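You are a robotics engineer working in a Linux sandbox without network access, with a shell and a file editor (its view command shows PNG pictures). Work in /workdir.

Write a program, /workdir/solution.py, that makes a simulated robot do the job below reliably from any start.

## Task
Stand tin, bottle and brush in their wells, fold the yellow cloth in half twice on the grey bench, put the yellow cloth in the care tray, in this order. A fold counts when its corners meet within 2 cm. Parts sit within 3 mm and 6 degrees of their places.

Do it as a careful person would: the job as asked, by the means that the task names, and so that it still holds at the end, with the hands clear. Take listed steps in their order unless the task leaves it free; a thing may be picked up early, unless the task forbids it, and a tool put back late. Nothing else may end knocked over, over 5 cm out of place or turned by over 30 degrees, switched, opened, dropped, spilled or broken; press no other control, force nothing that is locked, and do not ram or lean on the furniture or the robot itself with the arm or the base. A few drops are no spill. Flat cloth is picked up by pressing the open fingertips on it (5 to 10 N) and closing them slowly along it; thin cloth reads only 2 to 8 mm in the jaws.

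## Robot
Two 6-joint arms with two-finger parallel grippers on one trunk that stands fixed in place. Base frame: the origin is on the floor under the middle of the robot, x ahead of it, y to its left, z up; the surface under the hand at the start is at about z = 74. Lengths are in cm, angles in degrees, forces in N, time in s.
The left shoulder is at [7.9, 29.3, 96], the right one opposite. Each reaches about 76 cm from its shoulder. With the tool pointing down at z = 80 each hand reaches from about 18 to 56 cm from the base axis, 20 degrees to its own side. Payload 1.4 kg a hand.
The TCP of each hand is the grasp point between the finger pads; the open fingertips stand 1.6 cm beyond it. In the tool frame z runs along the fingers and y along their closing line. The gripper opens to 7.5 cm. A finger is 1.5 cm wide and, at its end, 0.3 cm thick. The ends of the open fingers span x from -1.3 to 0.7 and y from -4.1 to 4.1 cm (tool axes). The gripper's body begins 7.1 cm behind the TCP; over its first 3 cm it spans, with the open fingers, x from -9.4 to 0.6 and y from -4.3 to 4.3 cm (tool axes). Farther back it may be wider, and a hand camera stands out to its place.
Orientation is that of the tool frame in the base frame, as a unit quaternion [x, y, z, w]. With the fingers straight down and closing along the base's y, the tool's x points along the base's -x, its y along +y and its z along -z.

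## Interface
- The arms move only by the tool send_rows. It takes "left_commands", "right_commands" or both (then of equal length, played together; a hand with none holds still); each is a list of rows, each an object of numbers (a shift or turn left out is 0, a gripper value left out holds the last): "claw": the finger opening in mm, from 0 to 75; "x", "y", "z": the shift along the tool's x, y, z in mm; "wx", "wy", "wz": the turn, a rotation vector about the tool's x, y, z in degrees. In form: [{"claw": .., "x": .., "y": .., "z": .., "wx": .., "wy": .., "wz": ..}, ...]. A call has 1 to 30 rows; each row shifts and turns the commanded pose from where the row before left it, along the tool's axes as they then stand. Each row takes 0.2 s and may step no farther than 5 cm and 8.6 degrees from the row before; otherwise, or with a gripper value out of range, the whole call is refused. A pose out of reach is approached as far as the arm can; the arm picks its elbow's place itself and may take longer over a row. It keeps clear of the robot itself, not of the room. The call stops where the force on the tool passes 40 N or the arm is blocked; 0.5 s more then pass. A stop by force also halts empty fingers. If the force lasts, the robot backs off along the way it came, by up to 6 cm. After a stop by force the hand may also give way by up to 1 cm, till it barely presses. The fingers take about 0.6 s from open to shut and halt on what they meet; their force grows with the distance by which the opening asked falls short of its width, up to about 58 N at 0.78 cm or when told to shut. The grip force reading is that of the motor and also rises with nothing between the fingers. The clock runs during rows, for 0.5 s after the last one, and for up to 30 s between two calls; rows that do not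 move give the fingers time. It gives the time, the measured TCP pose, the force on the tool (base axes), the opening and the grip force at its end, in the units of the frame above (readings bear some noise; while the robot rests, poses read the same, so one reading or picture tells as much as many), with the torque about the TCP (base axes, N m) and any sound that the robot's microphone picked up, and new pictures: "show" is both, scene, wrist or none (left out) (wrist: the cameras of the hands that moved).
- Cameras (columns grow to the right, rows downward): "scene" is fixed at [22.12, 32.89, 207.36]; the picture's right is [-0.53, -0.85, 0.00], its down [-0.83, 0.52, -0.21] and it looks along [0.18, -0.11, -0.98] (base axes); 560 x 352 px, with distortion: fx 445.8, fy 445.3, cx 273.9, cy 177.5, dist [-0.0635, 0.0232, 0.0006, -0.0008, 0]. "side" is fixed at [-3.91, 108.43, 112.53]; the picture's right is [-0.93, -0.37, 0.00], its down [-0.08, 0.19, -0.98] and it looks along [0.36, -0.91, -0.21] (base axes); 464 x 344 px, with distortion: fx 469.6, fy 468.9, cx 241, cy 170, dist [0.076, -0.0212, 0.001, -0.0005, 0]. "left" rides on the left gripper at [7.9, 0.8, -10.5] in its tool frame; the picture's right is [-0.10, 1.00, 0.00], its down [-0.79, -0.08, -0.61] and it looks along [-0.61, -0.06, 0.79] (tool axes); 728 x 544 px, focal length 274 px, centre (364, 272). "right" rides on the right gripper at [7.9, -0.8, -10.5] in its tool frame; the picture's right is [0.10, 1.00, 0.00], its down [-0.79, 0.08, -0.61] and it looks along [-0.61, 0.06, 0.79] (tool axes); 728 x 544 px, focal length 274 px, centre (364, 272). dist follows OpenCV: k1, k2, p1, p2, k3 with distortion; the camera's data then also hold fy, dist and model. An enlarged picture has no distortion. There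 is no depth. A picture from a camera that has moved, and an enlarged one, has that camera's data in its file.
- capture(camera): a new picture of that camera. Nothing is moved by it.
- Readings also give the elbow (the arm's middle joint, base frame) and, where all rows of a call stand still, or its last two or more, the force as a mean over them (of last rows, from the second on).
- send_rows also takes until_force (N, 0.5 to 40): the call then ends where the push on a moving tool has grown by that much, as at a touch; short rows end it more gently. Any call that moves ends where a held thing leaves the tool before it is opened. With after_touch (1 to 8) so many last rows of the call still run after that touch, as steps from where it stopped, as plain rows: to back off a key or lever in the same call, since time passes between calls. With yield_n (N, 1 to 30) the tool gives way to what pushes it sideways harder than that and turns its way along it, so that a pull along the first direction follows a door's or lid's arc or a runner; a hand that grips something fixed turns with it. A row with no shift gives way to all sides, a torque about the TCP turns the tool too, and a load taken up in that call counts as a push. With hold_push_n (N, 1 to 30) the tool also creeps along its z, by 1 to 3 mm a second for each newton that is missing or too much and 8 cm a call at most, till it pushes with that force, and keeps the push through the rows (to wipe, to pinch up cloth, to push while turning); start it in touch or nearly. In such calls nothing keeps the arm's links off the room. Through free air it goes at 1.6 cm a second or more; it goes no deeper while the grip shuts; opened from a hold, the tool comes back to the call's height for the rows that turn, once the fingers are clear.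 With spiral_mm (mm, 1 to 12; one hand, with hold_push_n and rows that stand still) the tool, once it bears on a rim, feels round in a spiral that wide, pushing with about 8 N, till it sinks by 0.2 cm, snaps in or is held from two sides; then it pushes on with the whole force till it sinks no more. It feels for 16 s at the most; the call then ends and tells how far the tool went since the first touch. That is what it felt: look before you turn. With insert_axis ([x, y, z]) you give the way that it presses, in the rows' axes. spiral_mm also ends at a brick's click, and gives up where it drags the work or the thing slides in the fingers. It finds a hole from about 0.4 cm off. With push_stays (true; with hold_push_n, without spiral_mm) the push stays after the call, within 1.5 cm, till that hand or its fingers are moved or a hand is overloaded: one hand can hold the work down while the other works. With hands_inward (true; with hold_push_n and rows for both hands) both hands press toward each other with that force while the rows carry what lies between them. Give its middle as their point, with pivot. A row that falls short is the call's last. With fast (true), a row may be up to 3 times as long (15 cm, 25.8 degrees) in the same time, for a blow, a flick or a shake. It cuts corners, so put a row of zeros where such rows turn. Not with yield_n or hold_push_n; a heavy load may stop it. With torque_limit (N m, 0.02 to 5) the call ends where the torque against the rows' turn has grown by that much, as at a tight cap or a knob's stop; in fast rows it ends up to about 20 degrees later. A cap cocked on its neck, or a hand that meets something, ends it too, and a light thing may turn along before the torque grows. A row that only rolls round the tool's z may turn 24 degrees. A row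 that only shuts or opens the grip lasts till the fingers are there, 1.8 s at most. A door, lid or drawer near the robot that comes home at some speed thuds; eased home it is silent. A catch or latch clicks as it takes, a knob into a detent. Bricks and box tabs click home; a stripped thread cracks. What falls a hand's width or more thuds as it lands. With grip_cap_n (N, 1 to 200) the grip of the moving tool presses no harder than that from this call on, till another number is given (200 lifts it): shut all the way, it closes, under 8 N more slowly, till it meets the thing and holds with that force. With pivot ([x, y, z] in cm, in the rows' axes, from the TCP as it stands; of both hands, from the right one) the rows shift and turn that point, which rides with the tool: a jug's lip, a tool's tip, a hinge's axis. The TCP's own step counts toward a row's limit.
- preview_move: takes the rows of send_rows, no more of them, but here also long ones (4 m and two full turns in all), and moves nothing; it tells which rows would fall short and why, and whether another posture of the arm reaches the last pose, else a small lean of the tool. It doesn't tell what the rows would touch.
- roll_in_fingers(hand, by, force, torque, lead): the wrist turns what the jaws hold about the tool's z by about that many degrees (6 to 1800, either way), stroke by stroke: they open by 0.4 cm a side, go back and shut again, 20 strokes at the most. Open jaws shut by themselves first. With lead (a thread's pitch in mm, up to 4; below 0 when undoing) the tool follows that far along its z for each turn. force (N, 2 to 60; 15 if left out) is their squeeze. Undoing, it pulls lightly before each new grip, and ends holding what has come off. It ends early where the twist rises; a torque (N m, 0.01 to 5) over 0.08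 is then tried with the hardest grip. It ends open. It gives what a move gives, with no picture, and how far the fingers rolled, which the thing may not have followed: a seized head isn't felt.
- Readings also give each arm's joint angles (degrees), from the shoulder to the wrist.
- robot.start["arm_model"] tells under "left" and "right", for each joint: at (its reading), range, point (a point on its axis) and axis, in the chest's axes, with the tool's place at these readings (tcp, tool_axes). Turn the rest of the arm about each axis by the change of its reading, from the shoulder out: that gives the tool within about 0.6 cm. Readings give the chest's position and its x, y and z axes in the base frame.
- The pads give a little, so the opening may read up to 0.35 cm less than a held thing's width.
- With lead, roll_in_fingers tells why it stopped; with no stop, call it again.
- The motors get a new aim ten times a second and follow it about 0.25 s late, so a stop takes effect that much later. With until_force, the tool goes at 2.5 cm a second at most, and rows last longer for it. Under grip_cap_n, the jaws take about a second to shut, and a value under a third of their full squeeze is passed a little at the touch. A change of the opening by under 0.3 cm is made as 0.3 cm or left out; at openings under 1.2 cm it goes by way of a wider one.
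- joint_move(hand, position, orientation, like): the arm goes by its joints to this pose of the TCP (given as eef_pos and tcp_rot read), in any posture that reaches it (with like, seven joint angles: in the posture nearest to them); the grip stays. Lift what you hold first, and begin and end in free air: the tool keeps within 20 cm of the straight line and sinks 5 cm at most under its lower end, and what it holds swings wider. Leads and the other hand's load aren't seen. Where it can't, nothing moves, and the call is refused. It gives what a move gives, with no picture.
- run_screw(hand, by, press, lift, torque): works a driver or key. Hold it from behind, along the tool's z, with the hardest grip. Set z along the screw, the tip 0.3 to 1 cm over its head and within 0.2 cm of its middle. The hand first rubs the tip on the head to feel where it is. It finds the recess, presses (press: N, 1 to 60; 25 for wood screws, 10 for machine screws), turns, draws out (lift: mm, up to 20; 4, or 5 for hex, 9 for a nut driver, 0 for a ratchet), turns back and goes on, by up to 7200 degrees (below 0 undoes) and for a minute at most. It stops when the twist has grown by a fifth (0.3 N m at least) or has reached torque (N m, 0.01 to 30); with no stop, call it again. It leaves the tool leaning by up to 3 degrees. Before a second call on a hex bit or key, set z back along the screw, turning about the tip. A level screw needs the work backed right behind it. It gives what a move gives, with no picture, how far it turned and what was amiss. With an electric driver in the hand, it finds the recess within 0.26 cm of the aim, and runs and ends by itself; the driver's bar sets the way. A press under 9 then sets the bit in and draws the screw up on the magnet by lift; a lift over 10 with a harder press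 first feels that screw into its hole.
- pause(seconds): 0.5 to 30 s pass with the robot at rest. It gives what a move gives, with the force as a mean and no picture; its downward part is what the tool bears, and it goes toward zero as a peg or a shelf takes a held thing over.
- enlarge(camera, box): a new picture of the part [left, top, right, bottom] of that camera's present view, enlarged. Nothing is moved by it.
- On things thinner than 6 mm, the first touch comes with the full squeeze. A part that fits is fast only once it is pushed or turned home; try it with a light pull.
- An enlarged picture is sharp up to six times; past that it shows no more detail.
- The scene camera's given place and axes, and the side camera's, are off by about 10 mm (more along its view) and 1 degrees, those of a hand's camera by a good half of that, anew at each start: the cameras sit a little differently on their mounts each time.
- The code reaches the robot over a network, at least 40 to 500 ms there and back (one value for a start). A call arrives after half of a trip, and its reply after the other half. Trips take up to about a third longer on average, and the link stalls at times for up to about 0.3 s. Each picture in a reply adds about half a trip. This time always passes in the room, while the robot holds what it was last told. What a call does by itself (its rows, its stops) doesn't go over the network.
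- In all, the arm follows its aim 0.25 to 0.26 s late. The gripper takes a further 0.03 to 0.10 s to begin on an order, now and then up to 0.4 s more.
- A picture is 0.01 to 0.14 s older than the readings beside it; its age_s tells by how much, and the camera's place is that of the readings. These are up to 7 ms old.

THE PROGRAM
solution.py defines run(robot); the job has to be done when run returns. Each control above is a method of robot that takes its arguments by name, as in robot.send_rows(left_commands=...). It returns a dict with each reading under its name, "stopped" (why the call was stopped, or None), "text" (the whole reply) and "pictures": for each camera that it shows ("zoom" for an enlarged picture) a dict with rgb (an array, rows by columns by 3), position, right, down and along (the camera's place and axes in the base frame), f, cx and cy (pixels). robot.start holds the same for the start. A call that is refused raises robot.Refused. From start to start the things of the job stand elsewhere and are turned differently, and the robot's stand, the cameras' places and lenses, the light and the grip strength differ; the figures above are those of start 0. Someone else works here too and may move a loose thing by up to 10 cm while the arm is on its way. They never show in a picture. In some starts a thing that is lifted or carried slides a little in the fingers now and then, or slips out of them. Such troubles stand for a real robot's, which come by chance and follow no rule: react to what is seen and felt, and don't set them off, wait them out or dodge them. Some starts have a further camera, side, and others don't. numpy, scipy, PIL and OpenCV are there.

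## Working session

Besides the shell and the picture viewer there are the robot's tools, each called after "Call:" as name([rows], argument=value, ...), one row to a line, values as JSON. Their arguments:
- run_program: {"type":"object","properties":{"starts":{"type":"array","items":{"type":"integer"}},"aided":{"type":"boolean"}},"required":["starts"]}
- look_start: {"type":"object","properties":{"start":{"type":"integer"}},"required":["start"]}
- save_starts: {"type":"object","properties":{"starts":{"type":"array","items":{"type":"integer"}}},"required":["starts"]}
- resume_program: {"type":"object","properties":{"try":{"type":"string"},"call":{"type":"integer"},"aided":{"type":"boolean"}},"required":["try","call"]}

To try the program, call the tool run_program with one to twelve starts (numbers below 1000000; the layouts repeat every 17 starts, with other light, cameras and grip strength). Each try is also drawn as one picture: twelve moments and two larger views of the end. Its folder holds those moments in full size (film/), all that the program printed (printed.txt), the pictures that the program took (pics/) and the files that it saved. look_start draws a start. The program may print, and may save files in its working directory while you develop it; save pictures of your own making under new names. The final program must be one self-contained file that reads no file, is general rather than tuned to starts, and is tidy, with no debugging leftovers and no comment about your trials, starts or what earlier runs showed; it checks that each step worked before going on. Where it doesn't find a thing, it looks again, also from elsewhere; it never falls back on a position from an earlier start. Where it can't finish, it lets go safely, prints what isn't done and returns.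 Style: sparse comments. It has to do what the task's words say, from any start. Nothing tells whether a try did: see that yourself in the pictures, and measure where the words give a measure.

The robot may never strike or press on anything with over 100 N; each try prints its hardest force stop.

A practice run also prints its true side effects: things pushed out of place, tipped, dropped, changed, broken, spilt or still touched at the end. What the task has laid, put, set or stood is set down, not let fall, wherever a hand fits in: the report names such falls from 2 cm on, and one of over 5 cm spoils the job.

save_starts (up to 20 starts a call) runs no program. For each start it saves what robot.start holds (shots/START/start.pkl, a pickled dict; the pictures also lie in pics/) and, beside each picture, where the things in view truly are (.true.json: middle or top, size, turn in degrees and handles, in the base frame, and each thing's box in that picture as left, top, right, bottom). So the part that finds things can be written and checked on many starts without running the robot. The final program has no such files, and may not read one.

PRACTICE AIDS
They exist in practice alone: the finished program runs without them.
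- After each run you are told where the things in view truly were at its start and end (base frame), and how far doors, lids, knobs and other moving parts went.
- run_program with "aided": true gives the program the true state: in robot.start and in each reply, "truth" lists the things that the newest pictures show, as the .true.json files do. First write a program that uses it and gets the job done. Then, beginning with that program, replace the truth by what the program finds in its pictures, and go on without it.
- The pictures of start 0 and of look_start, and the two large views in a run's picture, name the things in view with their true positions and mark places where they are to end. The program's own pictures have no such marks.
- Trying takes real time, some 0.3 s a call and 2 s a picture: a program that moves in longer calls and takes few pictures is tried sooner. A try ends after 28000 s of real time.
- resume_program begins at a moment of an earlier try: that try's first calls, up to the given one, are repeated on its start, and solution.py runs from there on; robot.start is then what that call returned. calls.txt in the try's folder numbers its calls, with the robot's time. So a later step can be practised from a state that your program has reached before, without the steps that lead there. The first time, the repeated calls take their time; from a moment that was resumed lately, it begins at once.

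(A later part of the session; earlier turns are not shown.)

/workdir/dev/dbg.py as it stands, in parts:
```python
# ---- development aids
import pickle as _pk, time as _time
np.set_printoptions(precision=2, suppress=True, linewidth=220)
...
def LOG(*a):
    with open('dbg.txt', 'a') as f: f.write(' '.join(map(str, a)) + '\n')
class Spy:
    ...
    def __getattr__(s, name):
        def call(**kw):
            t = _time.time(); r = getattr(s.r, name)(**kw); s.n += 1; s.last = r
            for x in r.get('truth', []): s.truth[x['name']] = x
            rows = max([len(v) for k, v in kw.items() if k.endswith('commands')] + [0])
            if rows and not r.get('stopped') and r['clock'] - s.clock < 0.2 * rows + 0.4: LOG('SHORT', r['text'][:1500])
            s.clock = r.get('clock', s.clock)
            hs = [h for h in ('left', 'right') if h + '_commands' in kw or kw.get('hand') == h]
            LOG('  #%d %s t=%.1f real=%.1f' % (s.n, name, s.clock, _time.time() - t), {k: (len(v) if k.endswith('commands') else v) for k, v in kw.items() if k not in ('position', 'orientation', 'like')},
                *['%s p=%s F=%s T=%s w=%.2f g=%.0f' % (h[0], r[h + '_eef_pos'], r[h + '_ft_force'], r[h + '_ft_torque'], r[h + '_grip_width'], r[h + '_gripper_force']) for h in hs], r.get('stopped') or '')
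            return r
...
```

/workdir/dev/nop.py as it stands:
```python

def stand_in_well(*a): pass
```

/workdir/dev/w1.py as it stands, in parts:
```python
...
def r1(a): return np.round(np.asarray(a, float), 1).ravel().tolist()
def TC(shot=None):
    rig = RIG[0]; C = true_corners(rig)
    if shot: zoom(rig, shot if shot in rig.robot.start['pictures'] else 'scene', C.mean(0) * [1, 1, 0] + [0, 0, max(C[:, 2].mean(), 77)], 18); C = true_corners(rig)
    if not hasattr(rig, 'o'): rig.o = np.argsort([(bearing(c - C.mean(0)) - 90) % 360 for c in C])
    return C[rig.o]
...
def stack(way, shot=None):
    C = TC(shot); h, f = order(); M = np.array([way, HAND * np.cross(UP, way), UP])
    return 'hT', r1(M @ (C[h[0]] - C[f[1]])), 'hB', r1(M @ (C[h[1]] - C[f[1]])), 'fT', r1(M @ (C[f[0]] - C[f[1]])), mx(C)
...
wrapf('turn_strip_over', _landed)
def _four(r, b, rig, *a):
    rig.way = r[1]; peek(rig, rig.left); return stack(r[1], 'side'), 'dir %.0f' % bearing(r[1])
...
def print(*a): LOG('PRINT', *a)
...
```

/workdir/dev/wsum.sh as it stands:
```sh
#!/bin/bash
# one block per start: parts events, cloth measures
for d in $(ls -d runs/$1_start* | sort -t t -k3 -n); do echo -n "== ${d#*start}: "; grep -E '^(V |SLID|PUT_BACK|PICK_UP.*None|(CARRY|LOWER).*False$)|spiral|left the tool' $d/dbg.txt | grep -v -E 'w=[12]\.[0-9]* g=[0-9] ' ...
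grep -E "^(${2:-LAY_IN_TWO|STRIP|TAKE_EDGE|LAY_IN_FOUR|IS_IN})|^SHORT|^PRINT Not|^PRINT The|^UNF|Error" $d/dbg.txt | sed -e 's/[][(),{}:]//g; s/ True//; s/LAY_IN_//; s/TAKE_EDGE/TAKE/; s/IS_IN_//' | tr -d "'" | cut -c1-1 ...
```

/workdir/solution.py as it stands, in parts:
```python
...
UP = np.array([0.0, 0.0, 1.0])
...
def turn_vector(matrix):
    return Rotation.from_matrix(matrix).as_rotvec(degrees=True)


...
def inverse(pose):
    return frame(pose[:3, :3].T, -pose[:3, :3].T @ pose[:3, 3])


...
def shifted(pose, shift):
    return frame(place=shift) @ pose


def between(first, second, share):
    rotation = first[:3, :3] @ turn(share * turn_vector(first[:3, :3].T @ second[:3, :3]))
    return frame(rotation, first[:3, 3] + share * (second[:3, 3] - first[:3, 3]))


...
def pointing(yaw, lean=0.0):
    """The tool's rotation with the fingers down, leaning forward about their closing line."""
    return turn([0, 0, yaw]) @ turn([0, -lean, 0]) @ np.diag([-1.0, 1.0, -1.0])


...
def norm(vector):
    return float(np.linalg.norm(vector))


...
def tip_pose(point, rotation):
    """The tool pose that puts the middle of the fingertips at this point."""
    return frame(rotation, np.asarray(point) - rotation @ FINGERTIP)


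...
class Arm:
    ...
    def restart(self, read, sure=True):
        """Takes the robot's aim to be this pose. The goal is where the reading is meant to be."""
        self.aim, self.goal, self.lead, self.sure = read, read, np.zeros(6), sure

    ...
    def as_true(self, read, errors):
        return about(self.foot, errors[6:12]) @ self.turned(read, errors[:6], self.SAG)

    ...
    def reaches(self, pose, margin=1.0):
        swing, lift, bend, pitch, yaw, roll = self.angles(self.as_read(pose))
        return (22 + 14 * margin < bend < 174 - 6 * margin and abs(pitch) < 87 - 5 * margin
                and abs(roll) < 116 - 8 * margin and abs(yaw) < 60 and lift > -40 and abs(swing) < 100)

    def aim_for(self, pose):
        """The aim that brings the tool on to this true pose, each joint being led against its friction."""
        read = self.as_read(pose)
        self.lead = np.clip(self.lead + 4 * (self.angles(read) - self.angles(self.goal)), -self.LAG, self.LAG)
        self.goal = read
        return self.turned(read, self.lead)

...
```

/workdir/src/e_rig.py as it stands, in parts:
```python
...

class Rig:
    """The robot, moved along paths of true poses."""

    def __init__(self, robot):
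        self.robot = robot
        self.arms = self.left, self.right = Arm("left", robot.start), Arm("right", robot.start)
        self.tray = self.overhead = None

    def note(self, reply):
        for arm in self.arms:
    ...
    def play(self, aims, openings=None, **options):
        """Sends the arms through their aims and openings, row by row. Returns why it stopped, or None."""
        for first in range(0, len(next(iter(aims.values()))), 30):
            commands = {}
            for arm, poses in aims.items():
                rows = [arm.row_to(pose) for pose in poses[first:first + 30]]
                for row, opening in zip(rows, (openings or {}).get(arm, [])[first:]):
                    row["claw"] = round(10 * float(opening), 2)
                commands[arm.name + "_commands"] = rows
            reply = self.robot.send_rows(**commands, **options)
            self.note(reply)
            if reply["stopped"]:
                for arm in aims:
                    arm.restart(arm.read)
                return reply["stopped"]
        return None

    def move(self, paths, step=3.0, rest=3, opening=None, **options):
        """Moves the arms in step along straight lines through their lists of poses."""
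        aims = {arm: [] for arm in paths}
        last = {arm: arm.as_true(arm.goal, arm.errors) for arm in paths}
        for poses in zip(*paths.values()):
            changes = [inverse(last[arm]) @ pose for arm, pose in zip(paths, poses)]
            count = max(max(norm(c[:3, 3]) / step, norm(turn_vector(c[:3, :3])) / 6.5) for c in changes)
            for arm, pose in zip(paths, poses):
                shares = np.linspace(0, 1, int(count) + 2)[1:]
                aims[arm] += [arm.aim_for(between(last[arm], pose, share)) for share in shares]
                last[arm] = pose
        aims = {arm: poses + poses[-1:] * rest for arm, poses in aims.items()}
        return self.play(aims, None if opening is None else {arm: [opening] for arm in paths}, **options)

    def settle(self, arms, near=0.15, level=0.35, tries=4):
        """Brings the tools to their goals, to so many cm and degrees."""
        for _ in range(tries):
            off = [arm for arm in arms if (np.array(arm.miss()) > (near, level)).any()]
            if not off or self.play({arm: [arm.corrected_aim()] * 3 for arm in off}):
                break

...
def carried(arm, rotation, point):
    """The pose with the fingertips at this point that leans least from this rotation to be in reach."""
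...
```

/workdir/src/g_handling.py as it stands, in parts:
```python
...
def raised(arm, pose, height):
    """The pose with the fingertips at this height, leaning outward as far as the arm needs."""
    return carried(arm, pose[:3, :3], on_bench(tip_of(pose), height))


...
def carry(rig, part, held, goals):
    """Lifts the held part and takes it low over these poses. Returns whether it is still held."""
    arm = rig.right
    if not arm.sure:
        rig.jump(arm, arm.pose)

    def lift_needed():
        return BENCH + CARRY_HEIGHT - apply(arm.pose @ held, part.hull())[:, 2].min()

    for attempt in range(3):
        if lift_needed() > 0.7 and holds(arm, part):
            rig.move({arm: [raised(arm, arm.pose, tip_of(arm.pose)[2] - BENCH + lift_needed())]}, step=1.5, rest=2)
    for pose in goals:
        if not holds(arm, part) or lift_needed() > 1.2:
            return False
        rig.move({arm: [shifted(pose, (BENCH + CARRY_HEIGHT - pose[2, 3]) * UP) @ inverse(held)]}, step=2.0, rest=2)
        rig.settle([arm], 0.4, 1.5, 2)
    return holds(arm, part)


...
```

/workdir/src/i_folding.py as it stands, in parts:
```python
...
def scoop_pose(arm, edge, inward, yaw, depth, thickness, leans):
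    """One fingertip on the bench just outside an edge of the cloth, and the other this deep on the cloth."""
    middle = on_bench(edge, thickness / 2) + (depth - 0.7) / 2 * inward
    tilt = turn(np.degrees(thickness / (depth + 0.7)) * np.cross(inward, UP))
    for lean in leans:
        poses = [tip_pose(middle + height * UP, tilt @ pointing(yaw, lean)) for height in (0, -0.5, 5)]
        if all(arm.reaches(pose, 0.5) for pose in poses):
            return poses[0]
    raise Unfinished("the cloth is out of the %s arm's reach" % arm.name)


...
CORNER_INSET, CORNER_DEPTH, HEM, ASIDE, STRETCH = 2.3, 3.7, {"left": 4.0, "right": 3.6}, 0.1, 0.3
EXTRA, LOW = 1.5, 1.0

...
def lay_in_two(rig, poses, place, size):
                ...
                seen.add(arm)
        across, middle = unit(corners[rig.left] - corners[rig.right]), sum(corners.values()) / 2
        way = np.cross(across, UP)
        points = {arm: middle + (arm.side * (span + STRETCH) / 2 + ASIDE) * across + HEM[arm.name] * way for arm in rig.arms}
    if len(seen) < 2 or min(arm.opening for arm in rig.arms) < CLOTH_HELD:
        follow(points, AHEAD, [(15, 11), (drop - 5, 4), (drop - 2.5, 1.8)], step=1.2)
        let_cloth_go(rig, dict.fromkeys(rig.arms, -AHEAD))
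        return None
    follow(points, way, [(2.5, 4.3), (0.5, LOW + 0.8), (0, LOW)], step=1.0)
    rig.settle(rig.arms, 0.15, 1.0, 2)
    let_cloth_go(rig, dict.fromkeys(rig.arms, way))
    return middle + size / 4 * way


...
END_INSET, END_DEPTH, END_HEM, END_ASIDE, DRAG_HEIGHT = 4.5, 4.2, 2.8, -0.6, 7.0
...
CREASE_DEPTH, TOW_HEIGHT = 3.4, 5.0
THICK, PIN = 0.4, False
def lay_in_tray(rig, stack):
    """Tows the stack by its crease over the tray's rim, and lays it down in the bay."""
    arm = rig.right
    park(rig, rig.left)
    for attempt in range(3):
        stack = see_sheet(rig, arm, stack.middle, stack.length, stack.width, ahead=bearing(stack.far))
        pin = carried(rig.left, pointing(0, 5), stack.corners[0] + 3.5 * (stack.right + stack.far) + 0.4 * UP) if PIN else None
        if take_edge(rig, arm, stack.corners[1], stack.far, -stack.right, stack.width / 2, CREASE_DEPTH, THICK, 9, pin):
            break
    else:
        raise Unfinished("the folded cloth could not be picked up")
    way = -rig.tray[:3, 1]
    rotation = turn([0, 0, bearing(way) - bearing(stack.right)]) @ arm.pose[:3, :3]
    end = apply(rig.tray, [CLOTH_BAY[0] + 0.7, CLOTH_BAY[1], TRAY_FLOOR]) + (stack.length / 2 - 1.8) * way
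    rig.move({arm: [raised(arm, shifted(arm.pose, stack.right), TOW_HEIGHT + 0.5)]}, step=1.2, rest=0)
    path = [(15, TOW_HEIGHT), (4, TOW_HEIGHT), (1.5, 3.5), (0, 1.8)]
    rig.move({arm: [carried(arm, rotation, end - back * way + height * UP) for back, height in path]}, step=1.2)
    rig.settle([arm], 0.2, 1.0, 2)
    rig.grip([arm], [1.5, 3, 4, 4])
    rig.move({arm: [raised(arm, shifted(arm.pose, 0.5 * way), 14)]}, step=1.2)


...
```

View /workdir/t.png

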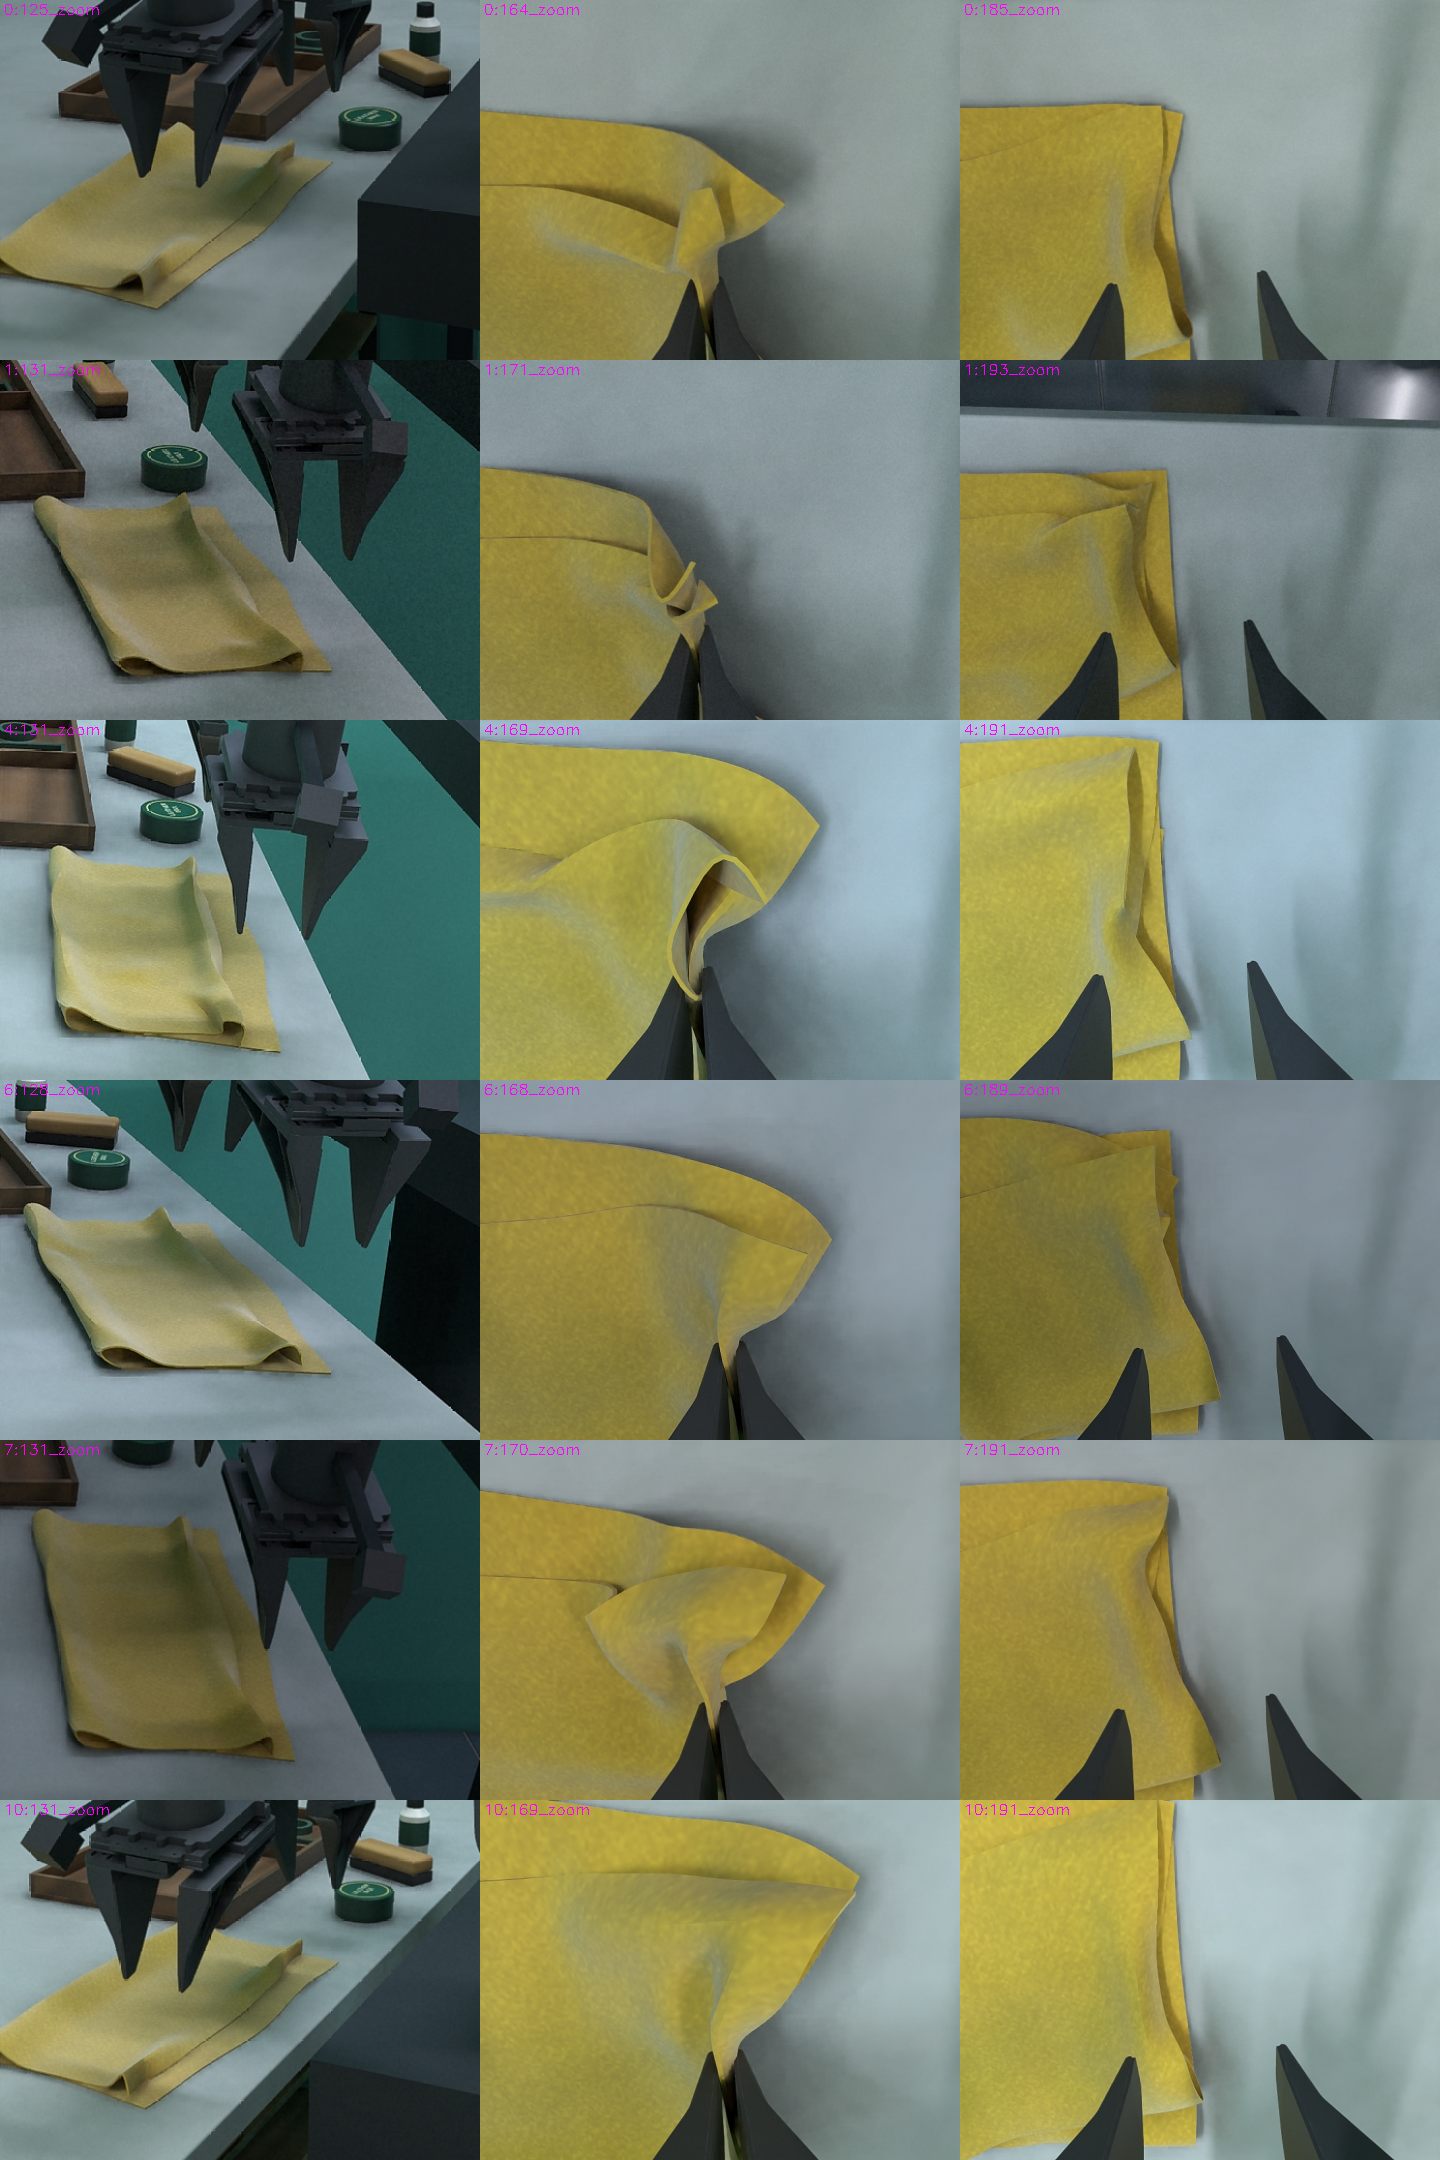

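```bash
cd /workdir && python3 - <<'E'
s=open('src/e_rig.py').read()
s=s.replace("""            if reply["stopped"]:
                for arm in aims:
                    arm.restart(arm.read)
                return reply["stopped"]
        return None
""","""            stopped = reply["stopped"] or (OUT_OF_REACH if OUT_OF_REACH in reply["text"] else None)
            if stopped:
                for arm in aims:
                    arm.restart(arm.read)
                return stopped
        return None
""")
a=s.index("    def move(self"); b=s.index("    def settle(")
s=s[:a]+'''    def move(self, paths, step=3.0, rest=3, opening=None, tries=3, **options):
        """Moves the arms in step along straight lines through their lists of poses, going on after a harmless stop."""
        rows = {arm: [arm.as_true(arm.goal, arm.errors)] for arm in paths}
        for poses in zip(*paths.values()):
            changes = [inverse(rows[arm][-1]) @ pose for arm, pose in zip(paths, poses)]
            count = max(max(norm(c[:3, 3]) / step, norm(turn_vector(c[:3, :3])) / 6.5) for c in changes)
            for arm, pose in zip(paths, poses):
                rows[arm] += [between(rows[arm][-1], pose, share) for share in np.linspace(0, 1, int(count) + 2)[1:]]
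        passed = 0
        for _ in range(tries):
            rows = {arm: poses[passed + 1:] or poses[-1:] for arm, poses in rows.items()}
            aims = {arm: [arm.aim_for(pose) for pose in poses + poses[-1:] * rest] for arm, poses in rows.items()}
            stopped = self.play(aims, None if opening is None else dict.fromkeys(paths, [opening]), **options)
            if not stopped or not (OUT_OF_REACH in stopped or LOST_HOLD in stopped):
                break
            passed = 1 + np.argmin(sum(np.linalg.norm(np.array(poses)[:, :3, 3] - arm.pose[:3, 3], axis=1)
                                       for arm, poses in rows.items()))
        return stopped

'''+s[b:]
s=s.replace("""class Rig:
""","""OUT_OF_REACH, LOST_HOLD = "out of reach", "left the tool"


class Rig:
""",1)
open('src/e_rig.py','w').write(s)
s=open('src/g_handling.py').read()
s=s.replace("lift_needed())]}, step=1.5, rest=2)","lift_needed())]}, step=1.5, rest=2, tries=1)").replace("@ inverse(held)]}, step=2.0, rest=2)","@ inverse(held)]}, step=2.0, rest=2, tries=1)")
open('src/g_handling.py','w').write(s)
s=open('src/i_folding.py').read()
s=s.replace("""    for lean in leans:
        poses = [tip_pose(middle + height * UP, tilt @ pointing(yaw, lean)) for height in (0, -0.5, 5)]
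        if all(arm.reaches(pose, 0.5) for pose in poses):
            return poses[0]
""","""    for margin, lean in itertools.product((1.0, 0.4), leans):
        pose = tip_pose(middle, tilt @ pointing(yaw, lean))
        if all(arm.reaches(shifted(pose, ahead * inward + height * UP), margin) for ahead in (0, 2) for height in (-0.5, 4)):
            return pose
""")
s=s.replace("pin = carried(rig.left, pointing(0, 5),","pin = carried(rig.left, pointing(-80, 30),")
s=s.replace("""    rig.move({arm: [raised(arm, shifted(arm.pose, stack.right), TOW_HEIGHT + 0.5)]}, step=1.2, rest=0)
    path = [(15, TOW_HEIGHT), (4, TOW_HEIGHT), (1.5, 3.5), (0, 1.8)]
""","""    rig.move({arm: [raised(arm, shifted(arm.pose, stack.right), TOW_HEIGHT + 0.5)]}, step=1.2, rest=0)
    path = [(15, TOW_HEIGHT), (4, 5), (1.5, 3.5), (0, 1.8)]
    if TOW_HEIGHT > 14:
        path = [(23, TOW_HEIGHT), (23, 14.5), (17, 12), (10, 8)] + path[1:]
""")
s=s.replace("(0.5, LOW + 0.8), (0, LOW)]","(0.5, LOW + 0.6), (0, LOW)]").replace("[(2.5, 4.3), (0.5, LOW","[(2.5, max(4.3, LOW + 1.7)), (0.5, LOW")
s=s.replace("EXTRA, LOW = 1.5, 1.0","EXTRA, LOW = 0.7, 1.0")
open('src/i_folding.py','w').write(s)
s=open('dev/dbg.py').read()
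s=s.replace("LOG('SHORT', r['text'][:1500])","LOG('SHORT', [l[:200] for l in r['text'].split('\\n') if 'row' in l])")
s=s.replace("import pickle as _pk, time as _time","import pickle as _pk, time as _time, warnings as _w\n_w.simplefilter('ignore')")
open('dev/dbg.py','w').write(s)
s=open('dev/w1.py').read()
s=s.replace("def _four(","""_ce = carry_end
def carry_end(rig, point, way, path, **o):
    _ce(rig, point, way, path, **o); C = TC()
    if path[-1] == (-10, 12): rig.hang = r1(C[1] - C[2]), r1(C[0] - C[3])
    if path[-1][0] == 26: LOG('HANG free', rig.hang[0], 'held', rig.hang[1], 'dragged', r1(C[1] - C[2]))
def _four(""")
open('dev/w1.py','w').write(s)
E
cat > dev/k1.py <<'E'
def VARY(k):
    h, hem = [(1.8, (5.0, 2.0)), (3.0, (5.0, 2.8)), (3.0, (4.2, 3.4)), (4.0, (5.5, 3.8))][k % 4]
    return dict(LOW=h, HEM=dict(zip(('left', 'right'), hem)), END_INSET=[4.5, 6, 6][k // 4 % 3], THICK=0.2, TOW_HEIGHT=[5, 9, 16][(k // 4 + k % 4) % 3], PIN=bool((k // 2 + k // 4) % 2))
E
dev/build.sh dev/dbg.py dev/w1.py dev/nop.py dev/k1.py && python3 -c "
import solution as s
for k in range(12): print(*s.VARY(k).values())
" | cut -c1-130; sed -i 's/LAY_IN_TWO|STRIP|TAKE_EDGE|LAY_IN_FOUR|IS_IN/LAY_IN_TWO|HANG|TAKE_EDGE.*hT|LAY_IN_FOUR|IS_IN/' dev/wsum.sh
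```

```text
1.8 {'left': 5.0, 'right': 2.0} 4.5 0.2 5 False
3.0 {'left': 5.0, 'right': 2.8} 4.5 0.2 9 False
3.0 {'left': 4.2, 'right': 3.4} 4.5 0.2 16 True
4.0 {'left': 5.5, 'right': 3.8} 4.5 0.2 5 True
1.8 {'left': 5.0, 'right': 2.0} 6 0.2 9 True
3.0 {'left': 5.0, 'right': 2.8} 6 0.2 16 True
3.0 {'left': 4.2, 'right': 3.4} 6 0.2 5 False
4.0 {'left': 5.5, 'right': 3.8} 6 0.2 9 False
1.8 {'left': 5.0, 'right': 2.0} 6 0.2 16 False
3.0 {'left': 5.0, 'right': 2.8} 6 0.2 5 False
3.0 {'left': 4.2, 'right': 3.4} 6 0.2 9 True
4.0 {'left': 5.5, 'right': 3.8} 6 0.2 16 True
```

```bash
cd /workdir; ls; ls dev src; wc -l src/*.py solution.py; cat dev/k1.py; cat dev/wsum.sh
```

```text
bak
dev
insp.py
m_left0.png
m_left1.png
m_right0.png
m_right1.png
m_scene0.png
m_scene1.png
pics
runs
shots
solution.py
src
start0
t.png
t2.png
t3.png
dev:
IM.pkl
X.pkl
after.py
after2.py
base.py
build.sh
c1.py
c2.py
cal.pkl
cal2.pkl
cl0.py
cl1.py
cl2.py
cl3.py
cl4.py
cl5.py
cl6.py
cl7.py
cl8.py
dbg.py
fit0.py
k1.py
last.py
ld.py
ld2.py
lib0.py
mont.py
nop.py
obs0.pkl
p1.py
p2.py
pick.py
pnp0.py
psum.sh
states.py
states.sh
sum.sh
t1.py
t10.py
t11.py
t12.py
t13.py
t14.py
t15.py
t16.py
t17.py
t18.py
t19.py
t2.py
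t20.py
t21.py
t22.py
t23.py
t24.py
t25.py
t3.py
t4.py
t5.py
t6.py
t7.py
t8.py
t9.py
tile.py
v1.py
v2.py
v3.py
v4.py
v5.py
v6.py
v7.py
v8.py
v9.py
w1.py
wsum.sh
x1.py
x10.py
x11.py
x12.py
x13.py
x14.py
x15.py
x16.py
x2.py
x3.py
x4.py
x5.py
x6.py
x7.py
x8.py
x9.py
y1.py
y2.py
y3.py
y4.py

src:
a_geometry.py
b_pictures.py
c_tray.py
d_arm.py
e_rig.py
f_parts.py
g_handling.py
h_cloth.py
i_folding.py
j_job.py
   103 src/a_geometry.py
   161 src/b_pictures.py
    73 src/c_tray.py
   205 src/d_arm.py
   207 src/e_rig.py
   120 src/f_parts.py
   265 src/g_handling.py
    87 src/h_cloth.py
   391 src/i_folding.py
    56 src/j_job.py
  1866 solution.py
  3534 total
def VARY(k):
    h, hem = [(1.8, (5.0, 2.0)), (3.0, (5.0, 2.8)), (3.0, (4.2, 3.4)), (4.0, (5.5, 3.8))][k % 4]
    return dict(LOW=h, HEM=dict(zip(('left', 'right'), hem)), END_INSET=[4.5, 6, 6][k // 4 % 3], THICK=0.2, TOW_HEIGHT=[5, 9, 16][(k // 4 + k % 4) % 3], PIN=bool((k // 2 + k // 4) % 2))
#!/bin/bash
# one block per start: parts events, cloth measures
for d in $(ls -d runs/$1_start* | sort -t t -k3 -n); do echo -n "== ${d#*start}: "; grep -E '^(V |SLID|PUT_BACK|PICK_UP.*None|(CARRY|LOWER).*False$)|spiral|left the tool' $d/dbg.txt | grep -v -E 'w=[12]\.[0-9]* g=[0-9] ' | sed -E "s/.*spiral.*/spiral/; s/.*#([0-9]*) .*left the tool.*/SLIP#\1/; s/ +/ /g; s/'(left|right)': //g" | cut -c1-140 | tr '\n' '|'; echo
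grep -E "^(${2:-LAY_IN_TWO|HANG|TAKE_EDGE.*hT|LAY_IN_FOUR|IS_IN})|^SHORT|^PRINT Not|^PRINT The|^UNF|Error" $d/dbg.txt | sed -e 's/[][(),{}:]//g; s/ True//; s/LAY_IN_//; s/TAKE_EDGE/TAKE/; s/IS_IN_//' | tr -d "'" | cut -c1-190; done
```

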